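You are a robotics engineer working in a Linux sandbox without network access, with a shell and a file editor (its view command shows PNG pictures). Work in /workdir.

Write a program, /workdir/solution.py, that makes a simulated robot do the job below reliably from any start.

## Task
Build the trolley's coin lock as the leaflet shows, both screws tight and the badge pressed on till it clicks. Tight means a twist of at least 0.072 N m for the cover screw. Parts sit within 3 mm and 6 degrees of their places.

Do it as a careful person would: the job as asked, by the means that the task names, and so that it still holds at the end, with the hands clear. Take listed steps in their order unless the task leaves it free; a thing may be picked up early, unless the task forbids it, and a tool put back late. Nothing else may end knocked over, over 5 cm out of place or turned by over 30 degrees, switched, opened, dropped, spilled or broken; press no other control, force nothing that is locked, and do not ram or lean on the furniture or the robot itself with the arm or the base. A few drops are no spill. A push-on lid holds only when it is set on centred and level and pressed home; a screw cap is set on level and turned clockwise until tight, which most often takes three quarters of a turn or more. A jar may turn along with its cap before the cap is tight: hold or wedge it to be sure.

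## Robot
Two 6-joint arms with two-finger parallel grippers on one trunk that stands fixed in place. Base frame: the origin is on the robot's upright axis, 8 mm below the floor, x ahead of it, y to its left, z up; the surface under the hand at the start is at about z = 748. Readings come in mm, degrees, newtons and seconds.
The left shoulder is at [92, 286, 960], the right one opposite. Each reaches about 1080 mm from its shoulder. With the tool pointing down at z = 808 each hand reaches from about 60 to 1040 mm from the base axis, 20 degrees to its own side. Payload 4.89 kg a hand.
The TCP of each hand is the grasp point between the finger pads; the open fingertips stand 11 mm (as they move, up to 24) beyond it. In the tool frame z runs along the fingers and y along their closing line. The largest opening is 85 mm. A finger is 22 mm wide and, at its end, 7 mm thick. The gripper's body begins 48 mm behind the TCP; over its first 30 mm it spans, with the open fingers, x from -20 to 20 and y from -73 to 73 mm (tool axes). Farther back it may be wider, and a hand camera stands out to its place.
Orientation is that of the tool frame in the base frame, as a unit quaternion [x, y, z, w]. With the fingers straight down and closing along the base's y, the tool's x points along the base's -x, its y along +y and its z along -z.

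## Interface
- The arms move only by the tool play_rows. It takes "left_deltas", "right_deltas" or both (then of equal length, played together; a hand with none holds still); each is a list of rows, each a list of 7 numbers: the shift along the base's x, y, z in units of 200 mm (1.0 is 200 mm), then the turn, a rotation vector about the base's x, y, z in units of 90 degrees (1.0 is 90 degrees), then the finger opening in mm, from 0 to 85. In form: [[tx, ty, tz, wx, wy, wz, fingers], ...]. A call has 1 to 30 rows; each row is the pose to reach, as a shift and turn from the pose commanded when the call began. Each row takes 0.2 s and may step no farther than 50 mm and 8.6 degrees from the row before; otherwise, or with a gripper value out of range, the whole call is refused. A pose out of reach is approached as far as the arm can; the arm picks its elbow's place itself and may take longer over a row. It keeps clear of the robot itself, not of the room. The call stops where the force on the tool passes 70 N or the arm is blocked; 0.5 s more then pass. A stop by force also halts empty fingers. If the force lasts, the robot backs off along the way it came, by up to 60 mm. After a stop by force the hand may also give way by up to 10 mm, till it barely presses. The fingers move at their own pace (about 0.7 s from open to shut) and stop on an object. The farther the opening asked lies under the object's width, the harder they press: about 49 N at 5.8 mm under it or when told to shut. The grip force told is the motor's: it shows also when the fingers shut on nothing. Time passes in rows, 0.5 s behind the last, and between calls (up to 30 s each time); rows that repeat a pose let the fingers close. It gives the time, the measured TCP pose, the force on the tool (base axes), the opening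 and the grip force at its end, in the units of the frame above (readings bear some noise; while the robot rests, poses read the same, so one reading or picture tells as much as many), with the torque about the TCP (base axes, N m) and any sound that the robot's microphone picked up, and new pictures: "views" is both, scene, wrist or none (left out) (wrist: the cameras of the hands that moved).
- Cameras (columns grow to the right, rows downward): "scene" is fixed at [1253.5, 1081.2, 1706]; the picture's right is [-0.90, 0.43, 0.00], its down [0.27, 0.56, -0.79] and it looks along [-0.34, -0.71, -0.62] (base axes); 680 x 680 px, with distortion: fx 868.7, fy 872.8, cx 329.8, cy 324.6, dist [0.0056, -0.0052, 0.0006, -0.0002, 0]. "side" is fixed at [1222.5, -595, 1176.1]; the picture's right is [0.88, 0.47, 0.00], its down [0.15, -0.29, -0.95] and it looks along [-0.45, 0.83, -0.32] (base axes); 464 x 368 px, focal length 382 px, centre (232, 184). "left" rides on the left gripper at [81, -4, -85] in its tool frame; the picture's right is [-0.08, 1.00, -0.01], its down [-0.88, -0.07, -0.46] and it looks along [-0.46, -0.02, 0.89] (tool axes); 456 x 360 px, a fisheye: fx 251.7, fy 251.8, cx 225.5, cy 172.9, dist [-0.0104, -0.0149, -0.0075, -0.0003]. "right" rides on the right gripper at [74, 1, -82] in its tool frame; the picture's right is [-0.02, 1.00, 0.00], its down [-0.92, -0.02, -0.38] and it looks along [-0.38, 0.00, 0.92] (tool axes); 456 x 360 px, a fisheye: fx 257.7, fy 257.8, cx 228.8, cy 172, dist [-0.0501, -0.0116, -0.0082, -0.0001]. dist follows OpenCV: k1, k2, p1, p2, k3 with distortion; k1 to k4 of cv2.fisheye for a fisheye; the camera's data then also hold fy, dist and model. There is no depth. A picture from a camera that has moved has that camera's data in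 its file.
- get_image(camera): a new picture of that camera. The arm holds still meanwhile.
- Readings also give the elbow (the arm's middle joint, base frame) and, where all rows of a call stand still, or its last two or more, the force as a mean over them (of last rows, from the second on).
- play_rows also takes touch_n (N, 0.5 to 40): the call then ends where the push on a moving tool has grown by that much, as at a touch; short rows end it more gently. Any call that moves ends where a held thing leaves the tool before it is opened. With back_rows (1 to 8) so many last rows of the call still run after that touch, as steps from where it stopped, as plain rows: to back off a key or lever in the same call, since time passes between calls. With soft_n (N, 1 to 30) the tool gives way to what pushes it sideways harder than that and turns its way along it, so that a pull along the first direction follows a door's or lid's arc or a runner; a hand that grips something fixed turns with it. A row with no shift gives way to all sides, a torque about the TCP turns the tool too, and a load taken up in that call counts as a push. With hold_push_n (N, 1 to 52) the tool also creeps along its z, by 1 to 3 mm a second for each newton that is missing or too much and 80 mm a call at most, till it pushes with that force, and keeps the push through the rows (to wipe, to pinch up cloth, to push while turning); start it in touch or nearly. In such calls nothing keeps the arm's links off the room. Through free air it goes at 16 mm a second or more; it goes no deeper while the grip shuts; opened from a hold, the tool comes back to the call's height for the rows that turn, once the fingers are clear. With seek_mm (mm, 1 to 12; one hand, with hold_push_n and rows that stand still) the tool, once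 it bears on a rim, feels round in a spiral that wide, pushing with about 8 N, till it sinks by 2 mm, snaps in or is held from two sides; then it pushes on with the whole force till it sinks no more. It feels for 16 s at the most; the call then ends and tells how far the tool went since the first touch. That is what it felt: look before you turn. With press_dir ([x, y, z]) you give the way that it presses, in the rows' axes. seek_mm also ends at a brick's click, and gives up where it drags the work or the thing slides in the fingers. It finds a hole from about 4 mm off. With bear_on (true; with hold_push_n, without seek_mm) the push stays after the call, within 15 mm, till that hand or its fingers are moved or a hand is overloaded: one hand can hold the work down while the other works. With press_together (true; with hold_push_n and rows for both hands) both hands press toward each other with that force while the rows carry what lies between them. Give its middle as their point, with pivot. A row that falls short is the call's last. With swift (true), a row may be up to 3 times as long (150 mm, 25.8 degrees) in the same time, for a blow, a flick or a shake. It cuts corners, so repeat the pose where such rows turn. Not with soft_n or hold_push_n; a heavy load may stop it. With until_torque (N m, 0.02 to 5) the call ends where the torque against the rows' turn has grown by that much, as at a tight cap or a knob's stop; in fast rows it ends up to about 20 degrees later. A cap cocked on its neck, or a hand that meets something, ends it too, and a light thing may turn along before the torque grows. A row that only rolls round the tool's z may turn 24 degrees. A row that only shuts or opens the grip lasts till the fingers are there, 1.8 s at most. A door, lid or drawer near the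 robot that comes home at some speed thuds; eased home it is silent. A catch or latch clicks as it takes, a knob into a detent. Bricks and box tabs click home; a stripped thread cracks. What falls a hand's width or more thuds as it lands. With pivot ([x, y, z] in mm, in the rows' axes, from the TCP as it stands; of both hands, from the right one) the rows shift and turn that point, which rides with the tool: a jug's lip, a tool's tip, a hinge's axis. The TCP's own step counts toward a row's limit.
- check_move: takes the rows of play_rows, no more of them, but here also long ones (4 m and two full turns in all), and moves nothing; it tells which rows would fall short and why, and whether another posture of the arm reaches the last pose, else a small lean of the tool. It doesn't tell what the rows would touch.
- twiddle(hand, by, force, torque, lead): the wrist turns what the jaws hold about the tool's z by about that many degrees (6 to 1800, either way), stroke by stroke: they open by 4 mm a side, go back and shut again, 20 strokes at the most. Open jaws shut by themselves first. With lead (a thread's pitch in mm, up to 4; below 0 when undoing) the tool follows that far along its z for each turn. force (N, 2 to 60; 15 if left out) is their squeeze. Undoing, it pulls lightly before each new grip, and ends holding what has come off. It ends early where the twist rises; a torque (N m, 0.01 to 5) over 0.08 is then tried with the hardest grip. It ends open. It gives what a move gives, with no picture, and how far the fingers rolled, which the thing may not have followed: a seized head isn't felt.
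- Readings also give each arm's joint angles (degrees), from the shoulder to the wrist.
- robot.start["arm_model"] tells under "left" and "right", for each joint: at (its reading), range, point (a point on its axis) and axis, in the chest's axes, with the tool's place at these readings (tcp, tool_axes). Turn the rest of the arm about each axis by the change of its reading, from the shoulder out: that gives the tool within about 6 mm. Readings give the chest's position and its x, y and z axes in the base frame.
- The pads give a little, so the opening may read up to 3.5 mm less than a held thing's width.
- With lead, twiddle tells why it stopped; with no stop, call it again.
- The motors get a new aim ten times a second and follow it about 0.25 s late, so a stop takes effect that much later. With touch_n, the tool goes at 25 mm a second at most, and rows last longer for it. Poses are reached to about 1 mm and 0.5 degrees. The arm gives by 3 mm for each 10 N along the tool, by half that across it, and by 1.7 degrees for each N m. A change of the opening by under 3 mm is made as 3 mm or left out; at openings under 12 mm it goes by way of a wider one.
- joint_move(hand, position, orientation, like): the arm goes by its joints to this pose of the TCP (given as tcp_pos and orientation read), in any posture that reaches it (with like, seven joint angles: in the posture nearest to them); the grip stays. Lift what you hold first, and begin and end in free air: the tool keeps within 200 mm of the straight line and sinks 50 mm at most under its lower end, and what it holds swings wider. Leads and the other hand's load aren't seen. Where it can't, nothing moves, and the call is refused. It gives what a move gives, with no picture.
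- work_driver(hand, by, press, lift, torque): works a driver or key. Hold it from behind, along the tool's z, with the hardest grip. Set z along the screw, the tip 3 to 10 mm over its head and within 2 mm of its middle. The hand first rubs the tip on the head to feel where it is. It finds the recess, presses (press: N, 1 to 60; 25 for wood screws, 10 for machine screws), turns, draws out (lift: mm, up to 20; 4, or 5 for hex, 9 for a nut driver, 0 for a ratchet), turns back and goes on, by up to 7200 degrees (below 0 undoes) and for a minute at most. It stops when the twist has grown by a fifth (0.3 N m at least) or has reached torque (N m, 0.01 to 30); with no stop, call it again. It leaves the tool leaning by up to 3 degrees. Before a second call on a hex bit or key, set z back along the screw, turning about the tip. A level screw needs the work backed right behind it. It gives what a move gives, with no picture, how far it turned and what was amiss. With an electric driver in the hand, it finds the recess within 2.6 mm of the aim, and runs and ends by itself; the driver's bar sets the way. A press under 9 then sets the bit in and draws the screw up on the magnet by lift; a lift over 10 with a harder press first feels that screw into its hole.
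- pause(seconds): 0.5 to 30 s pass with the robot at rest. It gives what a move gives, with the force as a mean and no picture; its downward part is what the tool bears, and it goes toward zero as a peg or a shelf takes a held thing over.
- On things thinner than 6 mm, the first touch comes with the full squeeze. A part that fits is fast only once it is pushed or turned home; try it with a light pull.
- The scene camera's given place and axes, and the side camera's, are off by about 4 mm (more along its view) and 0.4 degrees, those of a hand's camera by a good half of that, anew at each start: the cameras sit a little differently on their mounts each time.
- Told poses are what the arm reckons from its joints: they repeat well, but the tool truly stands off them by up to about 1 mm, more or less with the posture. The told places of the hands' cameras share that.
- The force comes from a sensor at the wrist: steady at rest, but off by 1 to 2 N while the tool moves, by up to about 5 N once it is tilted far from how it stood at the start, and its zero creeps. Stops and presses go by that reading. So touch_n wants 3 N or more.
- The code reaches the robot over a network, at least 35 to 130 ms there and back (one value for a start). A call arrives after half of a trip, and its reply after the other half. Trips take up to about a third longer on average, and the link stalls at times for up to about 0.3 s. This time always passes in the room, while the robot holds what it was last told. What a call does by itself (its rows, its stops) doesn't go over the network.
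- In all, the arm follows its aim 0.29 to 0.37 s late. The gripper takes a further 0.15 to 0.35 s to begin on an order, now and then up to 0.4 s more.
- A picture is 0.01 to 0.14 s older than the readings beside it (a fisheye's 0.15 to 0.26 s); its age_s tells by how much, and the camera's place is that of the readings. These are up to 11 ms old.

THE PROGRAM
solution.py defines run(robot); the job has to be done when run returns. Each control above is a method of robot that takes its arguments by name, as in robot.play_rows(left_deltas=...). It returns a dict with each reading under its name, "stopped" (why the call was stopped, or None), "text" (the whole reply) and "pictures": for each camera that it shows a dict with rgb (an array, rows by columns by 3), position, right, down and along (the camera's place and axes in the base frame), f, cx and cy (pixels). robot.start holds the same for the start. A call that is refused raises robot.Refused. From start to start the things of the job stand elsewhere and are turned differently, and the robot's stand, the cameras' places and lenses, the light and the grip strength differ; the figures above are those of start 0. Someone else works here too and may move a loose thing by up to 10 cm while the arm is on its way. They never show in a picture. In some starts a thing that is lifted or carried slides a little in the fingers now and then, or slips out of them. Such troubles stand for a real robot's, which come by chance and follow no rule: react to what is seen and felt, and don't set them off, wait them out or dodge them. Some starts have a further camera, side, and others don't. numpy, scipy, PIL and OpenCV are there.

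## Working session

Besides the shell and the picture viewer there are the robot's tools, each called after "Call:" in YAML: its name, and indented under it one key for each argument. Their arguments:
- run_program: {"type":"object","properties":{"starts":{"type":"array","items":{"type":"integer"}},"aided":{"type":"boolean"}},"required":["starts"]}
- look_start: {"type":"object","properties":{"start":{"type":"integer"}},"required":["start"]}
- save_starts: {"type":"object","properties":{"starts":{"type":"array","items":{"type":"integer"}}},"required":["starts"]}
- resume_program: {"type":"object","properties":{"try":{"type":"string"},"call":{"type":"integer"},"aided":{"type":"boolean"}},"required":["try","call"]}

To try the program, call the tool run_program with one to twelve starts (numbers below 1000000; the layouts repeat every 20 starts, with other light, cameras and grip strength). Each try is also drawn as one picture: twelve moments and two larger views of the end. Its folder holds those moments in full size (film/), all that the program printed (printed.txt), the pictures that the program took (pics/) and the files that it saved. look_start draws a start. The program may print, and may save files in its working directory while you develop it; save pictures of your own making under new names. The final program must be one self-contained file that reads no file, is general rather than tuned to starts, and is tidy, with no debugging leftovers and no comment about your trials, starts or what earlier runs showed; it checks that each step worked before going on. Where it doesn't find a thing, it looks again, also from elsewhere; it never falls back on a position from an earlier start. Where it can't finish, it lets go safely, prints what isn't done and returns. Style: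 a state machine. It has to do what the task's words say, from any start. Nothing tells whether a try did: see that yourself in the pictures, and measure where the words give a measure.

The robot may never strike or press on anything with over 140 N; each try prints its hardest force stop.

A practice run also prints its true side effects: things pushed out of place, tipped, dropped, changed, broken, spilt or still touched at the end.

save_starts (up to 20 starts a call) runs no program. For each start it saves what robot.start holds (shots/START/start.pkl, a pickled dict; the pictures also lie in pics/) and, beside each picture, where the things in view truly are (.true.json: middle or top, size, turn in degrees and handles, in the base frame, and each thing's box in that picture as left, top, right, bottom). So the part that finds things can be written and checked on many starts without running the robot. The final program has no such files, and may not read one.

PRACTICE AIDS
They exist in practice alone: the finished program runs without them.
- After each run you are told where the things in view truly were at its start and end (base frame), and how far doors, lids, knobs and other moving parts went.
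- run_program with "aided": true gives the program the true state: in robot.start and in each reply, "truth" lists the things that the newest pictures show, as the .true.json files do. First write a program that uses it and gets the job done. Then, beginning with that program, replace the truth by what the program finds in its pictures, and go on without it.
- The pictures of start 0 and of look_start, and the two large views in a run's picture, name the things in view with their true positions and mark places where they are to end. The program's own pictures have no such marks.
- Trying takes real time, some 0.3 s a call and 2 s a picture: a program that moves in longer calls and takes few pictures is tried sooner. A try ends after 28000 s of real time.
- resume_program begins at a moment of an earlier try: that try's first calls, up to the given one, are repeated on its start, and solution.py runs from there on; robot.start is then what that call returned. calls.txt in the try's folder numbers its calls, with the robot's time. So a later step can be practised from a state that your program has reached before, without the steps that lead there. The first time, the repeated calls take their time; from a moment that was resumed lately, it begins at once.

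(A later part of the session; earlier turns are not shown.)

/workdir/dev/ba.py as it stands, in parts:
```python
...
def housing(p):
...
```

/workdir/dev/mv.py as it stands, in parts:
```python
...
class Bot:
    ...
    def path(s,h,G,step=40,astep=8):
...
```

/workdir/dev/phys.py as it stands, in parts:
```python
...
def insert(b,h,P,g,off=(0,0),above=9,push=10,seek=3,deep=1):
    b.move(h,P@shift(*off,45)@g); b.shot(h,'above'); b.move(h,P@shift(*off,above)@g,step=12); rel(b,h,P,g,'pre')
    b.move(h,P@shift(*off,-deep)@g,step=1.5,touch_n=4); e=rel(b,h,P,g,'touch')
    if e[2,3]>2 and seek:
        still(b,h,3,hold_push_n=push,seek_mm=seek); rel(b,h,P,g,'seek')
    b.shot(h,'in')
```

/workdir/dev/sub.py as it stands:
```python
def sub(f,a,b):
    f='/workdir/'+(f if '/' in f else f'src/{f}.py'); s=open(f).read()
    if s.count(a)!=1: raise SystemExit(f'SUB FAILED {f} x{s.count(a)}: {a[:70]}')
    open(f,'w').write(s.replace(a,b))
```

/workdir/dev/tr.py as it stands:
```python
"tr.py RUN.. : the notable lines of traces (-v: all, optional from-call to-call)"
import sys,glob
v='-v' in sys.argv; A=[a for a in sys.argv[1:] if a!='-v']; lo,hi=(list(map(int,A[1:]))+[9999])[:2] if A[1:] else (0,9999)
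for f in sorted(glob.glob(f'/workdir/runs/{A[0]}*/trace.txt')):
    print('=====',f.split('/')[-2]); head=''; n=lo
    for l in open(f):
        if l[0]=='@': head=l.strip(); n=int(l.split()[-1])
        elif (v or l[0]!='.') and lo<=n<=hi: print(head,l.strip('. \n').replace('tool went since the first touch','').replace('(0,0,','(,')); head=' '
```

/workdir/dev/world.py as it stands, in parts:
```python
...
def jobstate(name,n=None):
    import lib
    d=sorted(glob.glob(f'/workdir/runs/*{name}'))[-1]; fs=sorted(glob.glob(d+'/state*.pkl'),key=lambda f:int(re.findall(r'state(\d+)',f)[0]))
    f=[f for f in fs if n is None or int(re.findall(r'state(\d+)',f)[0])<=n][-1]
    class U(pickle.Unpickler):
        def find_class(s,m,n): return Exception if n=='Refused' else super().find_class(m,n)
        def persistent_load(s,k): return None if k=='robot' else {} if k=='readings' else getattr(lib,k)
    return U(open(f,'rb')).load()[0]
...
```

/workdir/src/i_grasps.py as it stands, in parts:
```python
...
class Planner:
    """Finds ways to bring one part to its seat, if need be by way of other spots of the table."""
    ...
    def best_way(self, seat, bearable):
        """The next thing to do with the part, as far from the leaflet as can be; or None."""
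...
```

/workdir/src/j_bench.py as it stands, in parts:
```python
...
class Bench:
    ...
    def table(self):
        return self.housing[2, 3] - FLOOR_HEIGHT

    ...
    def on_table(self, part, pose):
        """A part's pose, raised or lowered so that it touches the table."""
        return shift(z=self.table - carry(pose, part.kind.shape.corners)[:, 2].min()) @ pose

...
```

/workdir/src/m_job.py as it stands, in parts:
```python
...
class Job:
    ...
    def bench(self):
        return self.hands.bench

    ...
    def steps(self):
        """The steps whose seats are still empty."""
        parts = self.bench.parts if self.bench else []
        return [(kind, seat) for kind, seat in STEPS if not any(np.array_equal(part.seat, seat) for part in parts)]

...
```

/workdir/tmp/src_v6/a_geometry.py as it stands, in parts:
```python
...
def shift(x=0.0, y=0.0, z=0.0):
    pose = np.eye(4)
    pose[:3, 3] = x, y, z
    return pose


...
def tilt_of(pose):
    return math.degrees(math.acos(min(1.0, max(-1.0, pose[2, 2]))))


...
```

Call:
run_program:
  starts: [167,170,174,176,179,184]
  aided: true

```text
start 167: the program ran to its end; ended at 1571 s after 459 calls; force stops 0; side effects: none; picture: runs/045_start167/film.png
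truly, at the start (base frame, mm): coin drawer middle [726.0, -244.0, 738.0], turned 89.0 degrees; locking slide middle [799.0, -302.0, 738.0], turned 92.0 degrees; chain anchor middle [950.0, -333.0, 738.0], turned 67.0 degrees; pawl buffer middle [896.0, 143.0, 741.0], turned 85.0 degrees; pawl middle [817.0, -179.0, 736.0], turned 98.0 degrees; pawl buffer middle [899.0, 188.0, 741.0], turned 85.0 degrees; pawl middle [748.0, -191.0, 736.0], turned 109.0 degrees; guide plate middle [754.0, -377.0, 735.0], turned 75.0 degrees; lock cover middle [731.0, 169.0, 744.0], turned 77.0 degrees; cover screw middle [888.0, 53.0, 750.0], turned 85.0 degrees; cover screw middle [892.0, 98.0, 750.0], turned 85.0 degrees; coin badge middle [1021.0, 196.0, 736.0], turned 95.0 degrees; electric cross screwdriver middle [757.0, 272.0, 889.0], turned 85.0 degrees; way bar (green end pushed in: it drives in; red: o middle [761.0, 272.0, 839.0], slid to 5.0 (shut -5.0, open 5.0); cross screwdriver middle [761.0, 357.0, 831.0], turned 85.0 degrees; leaflet middle [521.0, -91.0, 866.0], turned 85.0 degrees
truly, at the end (base frame, mm): coin drawer middle [726.0, -244.0, 738.0], turned 89.0 degrees; locking slide middle [817.0, -235.0, 735.0], turned 90.0 degrees; chain anchor middle [714.0, -43.0, 793.0], turned 85.0 degrees; pawl buffer middle [896.0, 143.0, 741.0], turned 85.0 degrees; pawl middle [817.0, -179.0, 736.0], turned 98.0 degrees; pawl buffer middle [899.0, 188.0, 741.0], turned 85.0 degrees; pawl middle [748.0, -191.0, 736.0], turned 109.0 degrees; guide plate middle [754.0, -377.0, 735.0], turned 75.0 degrees; lock cover middle [731.0, 169.0, 744.0], turned 77.0 degrees; cover screw middle [888.0, 53.0, 750.0], turned 85.0 degrees; cover screw middle [892.0, 98.0, 750.0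], turned 85.0 degrees; coin badge middle [1021.0, 196.0, 736.0], turned 95.0 degrees; stock carton middle [448.0, -551.0, 784.0], turned 90.0 degrees; stock carton middle [569.0, 485.0, 769.0], turned 60.0 degrees; electric cross screwdriver middle [757.0, 272.0, 889.0], turned 85.0 degrees; cross screwdriver middle [761.0, 357.0, 831.0], turned 85.0 degrees
truly, parts that move: way bar (green end pushed in: it drives in; red: o slides from -5 (shut) to 5 (open) mm: 5 at the start, 5 to 5 on the way, 5 at the end; electric cross screwdriver shaft turns from 0 (shut) to 360 (open) degrees: 0 at the start, 0 to 0 on the way, 0 at the end
Trouble: the locking slide couldn't be brought to its place
Not done: seat the locking slide, seat the pawl buffer, seat the pawl buffer, seat the pawl, seat the pawl, seat the guide plate, seat the coin drawer, seat the lock cover, seat the cover screw, seat the cover screw, seat the coin badge, tighten a cover screw, tighten a cover screw, press the badge on

start 170: the program ran to its end; ended at 1723 s after 588 calls; force stops 0; side effects: none; picture: runs/045_start170/film.png
truly, at the start (base frame, mm): coin drawer middle [877.0, -229.0, 747.0], turned 61.0 degrees; locking slide middle [982.0, -229.0, 747.0], turned 51.0 degrees; chain anchor middle [808.0, -374.0, 747.0], turned 71.0 degrees; pawl buffer middle [903.0, 128.0, 750.0], turned 83.0 degrees; pawl middle [780.0, -239.0, 745.0], turned 89.0 degrees; pawl buffer middle [908.0, 173.0, 750.0], turned 83.0 degrees; pawl middle [784.0, -301.0, 745.0], turned 91.0 degrees; guide plate middle [953.0, 275.0, 744.0], turned 91.0 degrees; lock cover middle [687.0, 157.0, 753.0], turned 93.0 degrees; cover screw middle [892.0, 39.0, 759.0], turned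 83.0 degrees; cover screw middle [897.0, 84.0, 759.0], turned 83.0 degrees; coin badge middle [724.0, -423.0, 745.0], turned 8.0 degrees; electric cross screwdriver middle [769.0, 262.0, 898.0], turned 83.0 degrees; way bar (green end pushed in: it drives in; red: o middle [773.0, 262.0, 848.0], slid to 5.0 (shut -5.0, open 5.0); cross screwdriver middle [776.0, 347.0, 840.0], turned 83.0 degrees; electric cross screwdriver shaft middle [768.0, 263.0, 794.0], turned to 0.0 degrees (shut 0.0, open 360.0)
truly, at the end (base frame, mm): 
truly, parts that move: way bar (green end pushed in: it drives in; red: o slides from -5 (shut) to 5 (open) mm: 5 at the start, 5 to 5 on the way, 5 at the end; electric cross screwdriver shaft turns from 0 (shut) to 360 (open) degrees: 0 at the start, 0 to 0 on the way, 0 at the end
Trouble: the locking slide couldn't be brought to its place
Not done: seat the locking slide, seat the pawl buffer, seat the pawl buffer, seat the pawl, seat the pawl, seat the guide plate, seat the coin drawer, seat the lock cover, seat the cover screw, seat the cover screw, seat the coin badge, tighten a cover screw, tighten a cover screw, press the badge on

start 174: the program ran to its end; ended at 1605 s after 441 calls; force stops 0; side effects: none; picture: runs/045_start174/film.png
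truly, at the start (base frame, mm): coin drawer middle [778.0, -83.0, 750.0], turned 92.0 degrees; locking slide middle [889.0, 65.0, 750.0], turned -119.0 degrees; chain anchor middle [1012.0, -121.0, 750.0], turned 132.0 degrees; pawl buffer middle [839.0, 348.0, 754.0], turned 98.0 degrees; pawl middle [801.0, -25.0, 748.0], turned -119.0 degrees; pawl buffer middle [833.0, 392.0, 754.0], turned 98.0 degrees; pawl middle [889.0, 2.0, 748.0], turned 76.0 degrees; guide plate middle [820.0, -172.0, 748.0], turned 101.0 degrees; lock cover middle [654.0, 318.0, 756.0], turned 75.0 degrees; cover screw middle [852.0, 259.0, 762.0], turned 98.0 degrees; cover screw middle [846.0, 303.0, 762.0], turned 98.0 degrees; coin badge middle [778.0, 391.0, 748.0], turned 90.0 degrees; electric cross screwdriver middle [675.0, 443.0, 902.0], turned 98.0 degrees; way bar (green end pushed in: it drives in; red: o middle [680.0, 443.0, 851.0], slid to 5.0 (shut -5.0, open 5.0); cross screwdriver middle [660.0, 526.0, 844.0], turned 98.0 degrees; electric cross screwdriver shaft middle [674.0, 442.0, 798.0], turned to 0.0 degrees (shut 0.0, open 360.0)
truly, at the end (base frame, mm): coin drawer middle [778.0, -83.0, 750.0], turned 92.0 degrees; locking slide middle [875.0, 166.0, 750.0], turned 162.0 degrees; chain anchor middle [704.0, 126.0, 805.0], turned 98.0 degrees; pawl buffer middle [839.0, 348.0, 754.0], turned 98.0 degrees; pawl middle [801.0, -25.0, 748.0], turned -119.0 degrees; pawl buffer middle [833.0, 392.0, 754.0], turned 98.0 degrees; pawl middle [889.0, 2.0, 748.0], turned 76.0 degrees; guide plate middle [820.0, -172.0, 748.0], turned 101.0 degrees; lock cover middle [654.0, 318.0, 756.0], turned 75.0 degrees; cover screw middle [852.0, 259.0, 762.0], turned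 98.0 degrees; cover screw middle [846.0, 303.0, 762.0], turned 98.0 degrees; coin badge middle [778.0, 391.0, 748.0], turned 90.0 degrees; electric cross screwdriver middle [675.0, 443.0, 902.0], turned 98.0 degrees; cross screwdriver middle [660.0, 526.0, 844.0], turned 98.0 degrees; way bar (green end pushed in: it drives in; red: o middle [680.0, 443.0, 851.0], slid to 5.0 (shut -5.0, open 5.0); stock carton middle [588.0, -386.0, 799.0], turned 134.0 degrees
truly, parts that move: way bar (green end pushed in: it drives in; red: o slides from -5 (shut) to 5 (open) mm: 5 at the start, 5 to 5 on the way, 5 at the end; electric cross screwdriver shaft turns from 0 (shut) to 360 (open) degrees: 0 at the start, 0 to 0 on the way, 0 at the end
Trouble: what the left hand held slipped out
Trouble: the locking slide couldn't be brought to its place
Not done: seat the locking slide, seat the pawl buffer, seat the pawl buffer, seat the pawl, seat the pawl, seat the guide plate, seat the coin drawer, seat the lock cover, seat the cover screw, seat the cover screw, seat the coin badge, tighten a cover screw, tighten a cover screw, press the badge on

start 176: the program ran to its end; ended at 2113 s after 842 calls; force stops 0; side effects: none; picture: runs/045_start176/film.png
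truly, at the start (base frame, mm): coin drawer middle [907.0, -189.0, 750.0], turned 98.0 degrees; locking slide middle [803.0, -317.0, 750.0], turned 84.0 degrees; chain anchor middle [825.0, -398.0, 750.0], turned 67.0 degrees; pawl buffer middle [919.0, 116.0, 754.0], turned 82.0 degrees; pawl middle [738.0, -212.0, 748.0], turned 45.0 degrees; pawl buffer middle [925.0, 161.0, 754.0], turned 82.0 degrees; pawl middle [714.0, -250.0, 748.0], turned 116.0 degrees; guide plate middle [746.0, -354.0, 748.0], turned 51.0 degrees; lock cover middle [688.0, 140.0, 757.0], turned 62.0 degrees; cover screw middle [906.0, 27.0, 762.0], turned 82.0 degrees; cover screw middle [912.0, 72.0, 762.0], turned 82.0 degrees; coin badge middle [864.0, 165.0, 748.0], turned 72.0 degrees; leaflet middle [518.0, -223.0, 866.0], turned 80.0 degrees; electric cross screwdriver middle [789.0, 254.0, 902.0], turned 82.0 degrees; stock carton middle [470.0, -533.0, 801.0], turned 77.0 degrees; way bar (green end pushed in: it drives in; red: o middle [793.0, 254.0, 851.0], slid to 5.0 (shut -5.0, open 5.0)
truly, at the end (base frame, mm): coin drawer middle [824.0, -72.0, 805.0], turned 82.0 degrees; locking slide middle [768.0, -64.0, 805.0], turned 82.0 degrees; chain anchor middle [725.0, -57.0, 805.0], turned 82.0 degrees; pawl buffer middle [754.0, -83.0, 806.0], turned 7.0 degrees; pawl middle [765.0, -75.0, 808.0], turned 81.0 degrees; pawl buffer middle [760.0, -41.0, 806.0], turned 81.0 degrees; pawl middle [769.0, -51.0, 808.0], turned 81.0 degrees; guide plate middle [767.0, -64.0, 818.0], turned 82.0 degrees; lock cover middle [781.0, -65.0, 817.0], turned 81.0 degrees; cover screw middle [800.0, -48.0, 815.0], turned -11.0 degrees; cover screw middle [795.0, -88.0, 815.0], turned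 -111.0 degrees; coin badge middle [755.0, -61.0, 833.0], turned 81.0 degrees; stock carton middle [470.0, -533.0, 801.0], turned 77.0 degrees; leaflet middle [518.0, -223.0, 866.0], turned 80.0 degrees; stock carton middle [632.0, 465.0, 783.0], turned 73.0 degrees; electric cross screwdriver middle [789.0, 253.0, 902.0], turned 82.0 degrees
truly, parts that move: way bar (green end pushed in: it drives in; red: o slides from -5 (shut) to 5 (open) mm: 5 at the start, 5 to 5 on the way, 5 at the end; electric cross screwdriver shaft turns from 0 (shut) to 360 (open) degrees: 0 at the start, -3807.5 to 0 on the way, -3807.5 at the end

start 179: the program ran to its end; ended at 1464 s after 642 calls; force stops 0; side effects: none; picture: runs/045_start179/film.png
truly, at the start (base frame, mm): coin drawer middle [812.0, -239.0, 744.0], turned 114.0 degrees; locking slide middle [939.0, -146.0, 744.0], turned -69.0 degrees; chain anchor middle [778.0, -391.0, 744.0], turned 109.0 degrees; pawl buffer middle [923.0, 159.0, 747.0], turned 90.0 degrees; pawl middle [989.0, 155.0, 741.0], turned -37.0 degrees; pawl buffer middle [923.0, 204.0, 747.0], turned 90.0 degrees; pawl middle [712.0, -188.0, 741.0], turned 113.0 degrees; guide plate middle [944.0, -295.0, 741.0], turned 82.0 degrees; lock cover middle [684.0, 164.0, 750.0], turned 98.0 degrees; cover screw middle [922.0, 69.0, 756.0], turned 90.0 degrees; cover screw middle [923.0, 114.0, 756.0], turned 90.0 degrees; coin badge middle [1009.0, -273.0, 742.0], turned -14.0 degrees; leaflet middle [557.0, -170.0, 876.0], turned 87.0 degrees; electric cross screwdriver middle [775.0, 278.0, 895.0], turned 90.0 degrees; way bar (green end pushed in: it drives in; red: o middle [780.0, 278.0, 845.0], slid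 to 5.0 (shut -5.0, open 5.0); cross screwdriver middle [774.0, 363.0, 837.0], turned 90.0 degrees
truly, at the end (base frame, mm): coin drawer middle [855.0, -41.0, 799.0], turned 89.0 degrees; locking slide middle [800.0, -40.0, 799.0], turned 90.0 degrees; chain anchor middle [755.0, -40.0, 799.0], turned 89.0 degrees; pawl middle [797.0, -52.0, 801.0], turned 90.0 degrees; pawl middle [798.0, -27.0, 801.0], turned 89.0 degrees; guide plate middle [798.0, -39.0, 812.0], turned 90.0 degrees; lock cover middle [811.0, -40.0, 810.0], turned 90.0 degrees; cover screw middle [828.0, -60.0, 808.0], turned -28.0 degrees; cover screw middle [829.0, -20.0, 808.0], turned -108.0 degrees; coin badge middle [785.0, -40.0, 826.0], turned 89.0 degrees; stock carton middle [529.0, -536.0, 791.0], turned 93.0 degrees; stock carton middle [557.0, 436.0, 774.0], turned 70.0 degrees; electric cross screwdriver middle [776.0, 276.0, 895.0], turned 90.0 degrees; cross screwdriver middle [774.0, 363.0, 837.0], turned 90.0 degrees; leaflet middle [557.0, -170.0, 876.0], turned 87.0 degrees
truly, parts that move: way bar (green end pushed in: it drives in; red: o slides from -5 (shut) to 5 (open) mm: 5 at the start, 5 to 5 on the way, 5 at the end; electric cross screwdriver shaft turns from 0 (shut) to 360 (open) degrees: 0 at the start, -3814.2 to 0 on the way, -3814.2 at the end
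Trouble: the cover screw didn't go in

start 184: the program ran to its end; ended at 1580 s after 496 calls; force stops 0; side effects: none; picture: runs/045_start184/film.png
truly, at the start (base frame, mm): coin drawer middle [767.0, -278.0, 743.0], turned 69.0 degrees; locking slide middle [824.0, -218.0, 743.0], turned 88.0 degrees; chain anchor middle [866.0, -396.0, 743.0], turned 113.0 degrees; pawl buffer middle [922.0, 145.0, 747.0], turned 84.0 degrees; pawl middle [770.0, -235.0, 741.0], turned 71.0 degrees; pawl buffer middle [927.0, 189.0, 747.0], turned 84.0 degrees; pawl middle [889.0, -172.0, 741.0], turned 114.0 degrees; guide plate middle [862.0, -300.0, 741.0], turned 130.0 degrees; lock cover middle [747.0, 190.0, 749.0], turned 51.0 degrees; cover screw middle [912.0, 55.0, 755.0], turned 84.0 degrees; cover screw middle [917.0, 100.0, 755.0], turned 84.0 degrees; coin badge middle [1022.0, 232.0, 741.0], turned 85.0 degrees; leaflet middle [584.0, -163.0, 862.0], turned 85.0 degrees; electric cross screwdriver middle [787.0, 278.0, 895.0], turned 84.0 degrees; way bar (green end pushed in: it drives in; red: o middle [792.0, 277.0, 844.0], slid to 5.0 (shut -5.0, open 5.0); stock carton middle [500.0, -533.0, 791.0], turned 82.0 degrees
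truly, at the end (base frame, mm): coin drawer middle [767.0, -278.0, 743.0], turned 69.0 degrees; locking slide middle [828.0, -217.0, 743.0], turned 156.0 degrees; chain anchor middle [735.0, -35.0, 798.0], turned 84.0 degrees; pawl buffer middle [922.0, 145.0, 747.0], turned 84.0 degrees; pawl middle [740.0, -176.0, 741.0], turned -11.0 degrees; pawl buffer middle [927.0, 189.0, 747.0], turned 84.0 degrees; pawl middle [889.0, -172.0, 741.0], turned 114.0 degrees; guide plate middle [862.0, -300.0, 741.0], turned 130.0 degrees; lock cover middle [747.0, 190.0, 749.0], turned 51.0 degrees; cover screw middle [912.0, 55.0, 755.0], turned 84.0 degrees; cover screw middle [917.0, 100.0, 755.0], turned 84.0 degrees; coin badge middle [1022.0, 232.0, 741.0], turned 85.0 degrees; stock carton middle [500.0, -533.0, 791.0], turned 82.0 degrees; stock carton middle [582.0, 483.0, 779.0], turned 99.0 degrees; electric cross screwdriver middle [787.0, 278.0, 895.0], turned 84.0 degrees; cross screwdriver middle [795.0, 363.0, 837.0], turned 84.0 degrees
truly, parts that move: way bar (green end pushed in: it drives in; red: o slides from -5 (shut) to 5 (open) mm: 5 at the start, 5 to 5 on the way, 5 at the end; electric cross screwdriver shaft turns from 0 (shut) to 360 (open) degrees: 0 at the start, 0 to 0 on the way, 0 at the end
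Trouble: what the right hand held slipped out
Trouble: the locking slide couldn't be brought to its place
Not done: seat the locking slide, seat the pawl buffer, seat the pawl buffer, seat the pawl, seat the pawl, seat the guide plate, seat the coin drawer, seat the lock cover, seat the cover screw, seat the cover screw, seat the coin badge, tighten a cover screw, tighten a cover screw, press the badge on
```

```bash
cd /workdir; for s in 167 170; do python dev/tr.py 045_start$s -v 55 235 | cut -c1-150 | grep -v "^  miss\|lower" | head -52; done
```

```text
===== 045_start167
@inspect anchor 55 #21 housing 0.71 (0.2,-0.3,-0.3)
  #21 sits True 0.81 (,0) true(0.7,-0.2,0.5)y-0t0
@approach slide 60 miss 70 (0.7,0.2,-1.3) (-0.3,-0.3,4.6)
  take right cost 90 [ 799 -311  754  -87   48    2] (0, 0, 9) w 36.0/36 F 48.7 closer 0
@set_down slide 71 #25 load 0.84 CH (0.1,0.1,-0.2)(-0.2,-1.6,-5.1) true(-0.2,0.2,0.8)y76t90
@approach slide 79 miss 88 (0.5,-0.4,-1.6) (-0.8,0.9,5.8)
  take right cost 70 [ 849 -314  754  -90   48    0] (0, 0, 9) w 36.0/36 F 60.2 closer 0
@set_down slide 89 #29 load 0.74  (-0.1,0,-0.3)(0.1,4.7,-0.6) true(0.2,0,0.5)y-0t180
@look_again slide 95 #30 confirm locking slide 0.54 GONE (-0.8,1.4,0)
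  FLIP off true(-0.2,-0.1,0.5)y0t180
@seek_part slide 97 rummage [31, 32, 33] 0.60@[ 849 -300  736]/1 0.60@[ 850 -300  736]/179 0.12@[ 841 -300  737]/1 true(-0.5,-0.6,1.8)y0t180
  rummage [34, 35, 36] 0.55@[ 849 -300  736]/178 0.51@[ 849 -300  736]/2 0.17@[ 849 -303  736]/89 true(-0.4,-1.0,1.8)y34t180
  rummage [37, 38, 39] 0.71@[ 849 -300  737]/2 0.67@[ 849 -300  737]/179 0.25@[ 849 -303  735]/96 true(-0.4,-0.9,1.0)y-0t180
  rummage [40, 41, 42] 0.53@[ 849 -300  736]/178 0.51@[ 849 -300  736]/2 0.13@[ 849 -303  736]/91 true(-0.3,-0.9,1.9)y-1t180
@approach slide 121 #43 confirm locking slide 0.47  (-1.0,0.7,0)(0.1,0,1.8)
  drag right -51 0 [ 848 -301  768   -2    0    0] (-15.8,53.1)
@look_again slide 132 #45 confirm locking slide 0.12 GONE (0.2,2.2,0)(,4.4)
@seek_part slide 134 rummage [46, 47, 48] 0.73@[ 845 -289  734]/90 0.42@[ 845 -289  738]/4 0.37@[ 845 -289  738]/176 true(0.1,0.1,0.9)y-2t90
  rummage [49, 50, 51] 0.65@[ 845 -289  734]/92 0.12@[ 845 -290  736]/4 0.09@[ 845 -290  736]/176 true(0.3,0.2,0.8)y-1t90
@approach slide 146 drag right -57 0 [ 845 -289  763    0    0    0] (-17.3,52.1)
@approach slide 159 drag right -66 0 [ 828 -239  763    1    0    0] (-11.6,1.1)
@approach slide 172 drag right -65 0 [ 817 -238  763    0    0    0] (12.1,-1.3)
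@approach slide 185 drag right -66 0 [ 828 -239  763    0    0    0] (-11.9,1.1)
@approach slide 198 drag right -65 0 [ 817 -237  763   -1    0    0] (11.8,-1.4)
@approach slide 211 drag right -66 0 [ 827 -239  763    1    0    0] (-11.9,0.9)
@approach slide 224 drag right -65 0 [ 816 -238  763    0    0    0] (12.8,-0.4)
===== 045_start170
@inspect anchor 55 #21 housing 0.81 (,0)
  #21 sits True 0.81 (,0) true(0.4,-0.1,0.2)y-0t0
@approach slide 60 miss 70 (-0.7,-0.4,-1.4) (-0.5,0.9,2.8)
  take right cost 126 [ 981 -230  765   51   14  -11] (0, 0, 9) w 36.0/36 F 57.7 closer 0
@set_down slide 71 #25 load 0.83  (,0.4)(-0.1,-0.6,0.8) true(-0.3,-0.2,0.1)y-57t0
@approach slide 80 miss 89 (0.9,0.1,-1.6) (,3.3)
  take right cost 93 [ 913 -311  762  -84   54    6] (0, 0, 9) w 36.0/36 F 57.6 closer 0
@set_down slide 90 #29 load 0.86  (,-0.2)(-0.1,-2.1,0.9) true(0.1,-0.5,-0.6)y10t90
@approach slide 98 miss 107 (0.9,0.4,-1.4) (-0.7,1.0,2.0)
  take right cost 72 [ 861 -312  762  -90   54    0] (0, 0, 9) w 36.0/36 F 57.3 closer 0
@set_down slide 108 #33 load 0.88 CH (,-0.1)(0,10.6,0.4) true(-0.1,0.2,1.1)y0t180
@look_again slide 114 #34 confirm locking slide 0.54 GONE (1.1,2.2,0)
  FLIP off
@seek_part slide 116 rummage [35, 36, 37] 0.66@[ 861 -297  746]/2 0.62@[ 861 -297  746]/178 0.25@[ 861 -296  744]/93
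  rummage [38, 39, 40] 0.60@[ 861 -297  745]/177 0.55@[ 861 -297  746]/3 0.13@[ 861 -299  745]/96
@approach slide 128 drag right -43 0 [ 860 -298  777    2    0    0] (12.6,0)
@approach slide 141 drag right -46 0 [ 873 -298  777    4    0    0] (-11.7,0.6)
@approach slide 154 drag right -42 0 [ 861 -297  777    0    0    0] (-1.5,-12.1)
@approach slide 167 drag right -46 0 [ 859 -309  777    0    0    0] (1.6,12.1)
@approach slide 180 drag right -42 0 [ 860 -296  777    0    0    0] (-1.3,-11.8)
@approach slide 193 drag right -42 0 [ 859 -309  777    0    0    0] (2.5,13.9)
@look_again slide 204 #58 confirm locking slide 0.47 GONE (-0.3,-0.3,0)(,-3.2)
@seek_part slide 206 rummage [59, 60, 61] 0.65@[ 862 -296  746]/1 0.58@[ 862 -296  746]/179 0.17@[ 862 -298  745]/88 true(0.9,0.6,0.8)y0t180
  rummage [62, 63, 64] 0.54@[ 863 -295  746]/177 0.52@[ 863 -295  746]/3 0.19@[ 854 -295  746]/2 true(0,0.4,1.4)y69t180
  rummage [65, 66, 67] 0.70@[ 863 -295  746]/2 0.65@[ 863 -295  745]/178 0.35@[ 861 -297  743]/85 true(0.4,0.1,1.4)y1t180
  rummage [68, 69, 70] 0.58@[ 863 -296  745]/177 0.52@[ 863 -296  745]/2 0.12@[ 871 -295  746]/2 true(0.2,0.5,1.8)y-76t180
  rummage [71, 72, 73] 0.68@[ 862 -295  746]/0 0.64@[ 862 -295  746]/180 0.63@[ 862 -295  746]/180 true(0.6,-0.1,0.7)y1t180
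  rummage [74, 75, 76] 0.61@[ 863 -296  745]/177 0.52@[ 863 -296  746]/2 0.17@[ 862 -298  745]/86 true(0,0.6,1.6)y85t180
```

```bash
cd /workdir && sed -n '/def jobstate/,/^def /p' dev/world.py; for s in 174 184 176; do python dev/tr.py 045_start$s 55 330 | cut -c1-130 | grep -v "^  miss\|lower\|^  rummage" | head -30; done
```

```text
def jobstate(name,n=None):
    import lib
    d=sorted(glob.glob(f'/workdir/runs/*{name}'))[-1]; fs=sorted(glob.glob(d+'/state*.pkl'),key=lambda f:int(re.findall(r'state(\d+)',f)[0]))
    f=[f for f in fs if n is None or int(re.findall(r'state(\d+)',f)[0])<=n][-1]
    class U(pickle.Unpickler):
        def find_class(s,m,n): return Exception if n=='Refused' else super().find_class(m,n)
        def persistent_load(s,k): return None if k=='robot' else {} if k=='readings' else getattr(lib,k)
    return U(open(f,'rb')).load()[0]
def episodes(names):
===== 045_start174
@approach slide 84 take left cost 123 [887  66 770 -29  -3  -5] (0, 0, 9) w 10.1/10 F 35.0 closer 0
@set_down slide 95 > stopped in row 18 (left hand): the held thing left the tool
  TROUBLE what the left hand held slipped out
@seek_part slide 96 rummage [29, 30, 31] 0.84@[869  67 750]/0 0.73@[869  67 750]/180 0.42@[868  67 748]/95 true(-0.5,-0.1,0.1)y-0t
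@approach slide 114 drag left -52 0 [869  67 782   0   0   0] (-0.5,84.9)
@approach slide 128 drag left -74 0 [869 151 782   0   0   0] (5.2,29.5)
@approach slide 141 drag left -74 0 [874 181 782   0   0   0] (1.7,-11.9)
@approach slide 154 drag left -78 0 [876 169 782   0   0   0] (-1.8,11.8)
@approach slide 167 drag left -75 0 [873 181 782   0   0   0] (1.7,-11.8)
@approach slide 180 drag left -78 0 [875 168 782   0   0   0] (-1.8,11.8)
@approach slide 193 drag left -75 0 [872 179 782   0   0   0] (1.8,-11.6)
@approach slide 206 drag left -78 0 [874 167 782   0   0   0] (-1.5,12.1)
@approach slide 219 drag left -75 0 [873 180 782   0   0   0] (1.8,-11.9)
@approach slide 232 drag left -78 0 [874 168 782   0   0   0] (-1.7,11.9)
@approach slide 245 drag left -75 0 [872 180 782   0   0   0] (1.8,-12.0)
@approach slide 258 drag left -78 0 [874 168 782   0   0   0] (-1.7,11.8)
@approach slide 271 drag left -75 0 [872 180 782   0   0   0] (1.7,-11.9)
@approach slide 284 drag left -78 0 [874 167 782   0   0   0] (-1.8,11.8)
@approach slide 297 drag left -75 0 [872 179 782   0   0   0] (1.7,-12.0)
@approach slide 310 drag left -78 0 [874 167 782   0   0   0] (-1.7,12.0)
@approach slide 323 drag left -75 0 [872 179 782   0   0   0] (1.7,-12.1)
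===== 045_start184
@approach slide 61 take right cost 99 [ 824 -229  761  -92   48   -1] (0, 0, 9) w 36.0/36 F 56.1 closer 0
@set_down slide 73 #24 load 0.71 CH (0.1,0,-0.4)(0.3,0.7,4.2) true(0.1,0.2,-0.6)y11t90
@approach slide 82 take right cost 114 [ 985 -218  762   45   13  -13] (0, 0, 9) w 36.0/36 F 55.8 closer 0
@approach slide 101 take right cost 80 [ 885 -231  761  -91   48    0] (0, 0, 9) w 36.0/36 F 55.9 closer 0
@look_again slide 118 FLIP off true(0.1,0.3,-0.7)y-1t180
@approach slide 122 take right cost 95 [ 978 -225  761 -135   34  -34] (0, 0, 9) w 36.0/36 F 56.6 closer 0
@approach slide 142 take right cost 90 [ 957 -314  760    0    0    0] (0, 0, 9) w 36.0/36 F 56.4 closer 0
@set_down slide 152 #41 load 0.87 CH (-0.1,0,0.1)(0,-7.3,-0.5) true(0.8,-0.2,-0.3)y-24t90
@approach slide 160 take right cost 77 [ 935 -266  759  -91   54   -1] (0, 0, 9) w 36.0/36 F 56.2 closer 0
@set_down slide 170 > stopped in row 29 (right hand): the held thing left the tool
  TROUBLE what the right hand held slipped out
@seek_part slide 171 rummage [45, 46, 47] 0.61@[ 914 -229  743]/0 0.58@[ 914 -229  743]/180 0.10@[ 918 -230  742]/91 true(0.6,-0.1
@approach slide 199 drag right -33 0 [ 915 -229  774    1    0    0] (-12.4,1.6)
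@approach slide 212 drag right -35 0 [ 901 -227  774    0    0    0] (-11.8,1.7)
@approach slide 225 drag right -48 0 [ 889 -226  774    0    0    0] (-54.3,6.3)
@approach slide 238 #68 confirm pawl 0.05 GONE (-28.2,-3.6,0)(,-179.6)
  search pawl[ 814 -214]-33/0
  drag right -55 0 [ 835 -220  774    0    0    0] (-1.3,-11.7)
@look_again slide 249 #70 confirm locking slide 0.59 GONE (0.8,0.4,0)
@seek_part slide 251 rummage [71, 72, 73] 0.61@[ 835 -232  743]/1 0.59@[ 835 -232  743]/180 0.18@[ 747 -139  751]/95
@approach slide 287 drag right -35 0 [ 834 -231  774   -1    0    0] (-78.1,32.5)
@approach slide 300 #92 confirm pawl 0.03 GONE (-24.2,-3.4,0)(,-179.7)
  search pawl[ 747 -180]-83/0
  drag right -49 0 [ 756 -199  774    0    0    0] (-11.9,1.6)
@approach slide 313 drag right -41 0 [ 745 -198  774    0    0    0] (84.5,-9.3)
@approach slide 326 drag right -68 0 [ 830 -207  774    0    0    0] (-1.0,-11.3)
===== 045_start176
@approach slide 58 take right cost 90 [ 802 -328  767  -96   48   -5] (0, 0, 9) w 36.0/36 F 36.1 closer 0
@approach slide 76 take right cost 70 [ 854 -330  767  -88   48    1] (0, 0, 9) w 36.0/36 F 36.4 closer 0
@look_again slide 92 #29 confirm locking slide 0.51 GONE (0.1,1.1,0)
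  FLIP off
@seek_part slide 94 rummage [30, 31, 32] 0.63@[ 854 -316  750]/1 0.60@[ 854 -316  749]/178 0.13@[ 854 -313  750]/93
@approach slide 118 drag right -53 0 [ 852 -315  781    1    0    0] (-44.2,71.5)
@look_again slide 128 #44 confirm locking slide 0.56 GONE (-1.7,-1.2,0)(,-4.5)
@seek_part slide 131 rummage [45, 46, 47] 0.67@[ 809 -245  750]/1 0.61@[ 810 -245  750]/179 0.24@[ 766 -161  794]/13
@approach slide 167 drag right -56 0 [ 757 -288  781    0    0    0] (44.8,31.9)
@approach slide 180 #66 confirm locking slide 0.54  (-1.1,-1.2,0)(,-4.8)
  drag right -69 0 [ 803 -258  781    5    0    0] (12.2,28.1)
@approach slide 193 drag right -71 0 [ 814 -230  781    5    0    0] (11.4,-0.5)
@look_again slide 204 #71 confirm locking slide 0.58 GONE (-0.3,0.8,0)
@seek_part slide 206 rummage [72, 73, 74] 0.66@[ 825 -230  750]/1 0.61@[ 825 -230  749]/179 0.26@[ 786 -178  800]/170 true(0.2,0.4
@approach slide 242 drag right -71 0 [ 824 -229  781    0    0    0] (-10.9,0.8)
@approach slide 255 #93 confirm locking slide 0.50  (0,0.1,0)(,2.8)
  drag right -71 0 [ 813 -229  781   -3    0    0] (11.9,-1.7)
@look_again slide 265 #95 confirm locking slide 0.60 GONE (-0.4,0.3,0)
@seek_part slide 267 rummage [96, 97, 98] 0.67@[ 825 -231  749]/1 0.61@[ 825 -231  749]/179 0.21@[ 825 -234  749]/87 true(0.2,0.4,
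@approach slide 304 drag right -72 0 [ 824 -230  781    0    0    0] (-10.6,0.5)
@approach slide 317 drag right -71 0 [ 814 -230  781   -1    0    0] (11.3,-1.8)
@approach slide 330 #120 confirm locking slide 0.53  (-0.6,-0.7,0)(,3.8)
  drag right -72 0 [ 826 -232  781   -4    0    0] (-12.5,2.5)
```

```bash
cd /workdir && cat > tmp/low.py <<'P'
import sys; sys.path.insert(0,'/workdir/dev')
from world import *
for n in ('045_start167','045_start170','045_start174','045_start184','045_start176'):
    T=open(f'/workdir/runs/{n}/trace.txt').read(); calls=[int(c) for c in re.findall(r'@approach slide (\d+)\n(?:[. ].*\n)*?  drag',T)]
    for c in calls[:1]+calls[-1:]:
        J=jobstate(n,c); J=J[0] if isinstance(J,tuple) else J; B=J.bench; p=J.part; h=(p.levelled-B.on_table(p,p.levelled))[2,3]
        if h<0: p.pose=shift(z=-h)@p.pose
        w=Planner(J.hands.arms,B,p).best_way(B.housing@J.steps[0][1],45); print(n,c,'height',round(h,1),'tilt',round(tilt_of(p.pose)),'raised ->',w and ('drag' if w.drags else 'seat' if w.seats else 'grasp',round(w.cost)))
P
python tmp/low.py
```

```text
045_start167 121 height -1.1 tilt 178 raised -> ('grasp', 87)
045_start167 445 height -1.2 tilt 90 raised -> ('grasp', 73)
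045_start170 128 height -1.7 tilt 177 raised -> ('grasp', 102)
045_start170 574 height -1.1 tilt 180 raised -> ('grasp', 92)
045_start174 114 height -1.0 tilt 179 raised -> ('grasp', 116)
045_start174 427 height -1.1 tilt 180 raised -> ('grasp', 111)
045_start184 199 height -1.4 tilt 179 raised -> ('grasp', 106)
045_start184 482 height -1.5 tilt 180 raised -> ('grasp', 110)
045_start176 118 height -1.2 tilt 178 raised -> ('grasp', 87)
045_start176 434 height -1.5 tilt 179 raised -> ('grasp', 100)
```

```bash
cd /workdir && python - <<'P'
import sys; sys.path.insert(0,'dev')
from sub import sub
sub('j_bench','''    def is_perched(self, part):''','''    def keep_above_table(self, part):
        """Raises a part whose fitted pose reaches into the table."""
        sunk = (self.on_table(part, part.levelled) - part.levelled)[2, 3]
        part.pose = shift(z=max(sunk, 0)) @ part.pose

    def is_perched(self, part):''')
sub('m_job','''        self.way = Planner(arms, bench, self.part).best_way''','''        bench.keep_above_table(self.part)
        self.way = Planner(arms, bench, self.part).best_way''')
P
python -c "import solution"; python dev/tr.py 045_start179 -v 400 560 | cut -c1-150 | grep -v "^  miss" | sed -n '/approach cover/,$p' | head -60; python dev/tr.py 045_start176 -v | cut -c1-150 | grep -v "^  miss" | sed -n '/approach cover/,/approach screw/p'
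```

```text
@approach cover 471 #138 housing 0.69 (-0.8,-0.8,-0.3)
  take left cost 0 [684 163 761   8   0   0] (0, 0, 17) w 58.1/58 F 37.2 closer 0
@seat cover 485 #141 load 0.65  (0.5,0.5,0)(-0.3,0.2,-0.1) true(0.4,1.2,0.5)y-0t0
  #141 housing 0.59 (-0.8,0,0.1)
  lower (0.7,-0.1,2.2) F (0.6,0.2,-0.3)
@inspect cover 491 #143 housing 0.61 (1.3,0,-0.1)
  #143 sits True 0.77 (,0) true(0.1,1.3,0.4)y1t0
  #143 housing 0.78 (-0.1,-0.3,-0.2)
@approach screw 494 take left cost 7 [922 114 790 -61  -3  -1] (0, 0, 31.5) w 9.4/8.7 F 48.9 closer 0
@seat screw 504 #146 load 0.63  (0.1,0.1,0)(-0.4,-1.7,0) true(0.2,-1.5,-0.2)y60t1
  #146 housing 0.75 (-0.1,-0.9,0.4)
  lower (0.5,1.4,-1.1) F (-2.2,4.0,1.5)
@inspect screw 510 #148 housing 0.73 (-0.2,0.2,0.3)
  #148 sits True 0.58 0.58 (,0) true(1.2,2.5,-1.4)y60t0
@approach screw 513 take left cost 10 [917  65 792  29   4  -8] (0, 0, 31.5) w 9.0/8.7 F 50.6 closer 0
@seat screw 524 #151 load 0.65  (0.4,0,0.2)(-0.2,-2.5,-0.1) true(2.9,1.5,-1.2)y-31t1
  #151 housing 0.76 (0.1,0.6,-0.5)
  lower (0.3,-0.2,25.3) F (-1.5,-0.5,0.7)
  lower (0.1,0,25.5) F (-1.6,0.2,1.7)
  lower (0.1,-0.3,25.4) F (-1.7,0,1.6)
  lower (0.4,-0.7,25.2) F (-1.9,0.3,1.3)
  lower (0.3,-0.4,25.4) F (-1.5,-0.2,1.7)
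  lower (0.1,0.2,25.4) F (-1.3,-0.9,1.2)
  lower (0.3,-0.6,25.3) F (-1.3,-0.1,1.2)
  TROUBLE the cover screw didn't go in
@seat screw 547 #152 load 0.66  (0.3,-0.1,0.2)(-0.2,-1.9,0) true(3.2,1.0,-1.2)y-30t1
  #152 housing 0.75 (0,0.1,-0.3)
  lower (0.4,-0.4,25.6) F (-1.8,-0.4,1.3)
  lower (0.3,0.4,0.9) F (-0.4,-0.3,1.1)
@inspect screw 557 #154 housing 0.76 (0.1,0,0)
  #154 sits True 0.70 (,0) true(0.5,1.8,-0.6)y-26t0
@fetch_driver badge 560 take left cost 40 [775 276 927  -1   0   0] (0, 0, 185) w 45.2/45 F 60.6 closer 0
  #157 load 0.68  (-0.4,0.1,-0.2)(-0.2,-0.2,0) true(-0.1,1.6,1.1)y-90tNone
@approach cover 703 #243 housing 0.72 (0.4,-0.8,-0.5)
  take left cost 0 [687 139 768 152   0   0] (0, 0, 17) w 58.0/58 F 41.1 closer 0
@seat cover 719 #246 load 0.64  (0.9,0.5,-0.1)(0.2,0.5,-0.1) true(0.2,-0.5,0.9)y0t0
  #246 housing 0.60 (0.9,0.1,0)
  lower (0.4,0.4,3.1) F (-1.0,-0.6,1.3)
  lower (0.6,0.6,4.1) F (-0.8,-0.7,2.4)
  lower (0.2,0.4,2.7) F (-0.8,-0.8,1.4)
  lower (-0.3,0.2,2.4) F (0.6,-0.3,1.4)
@inspect cover 737 #248 housing 0.66 (-0.5,-0.2,-0.1)
  #248 sits True 0.75 (,0) true(0.2,1.2,1.1)y1t0
  #248 housing 0.74 (-0.1,0.4,-0.5)
@approach screw 740 take left cost 7 [902  28 797  -9  -1  -6] (0, 0, 31.5) w 8.3/8.7 F 40.8 closer 0
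```

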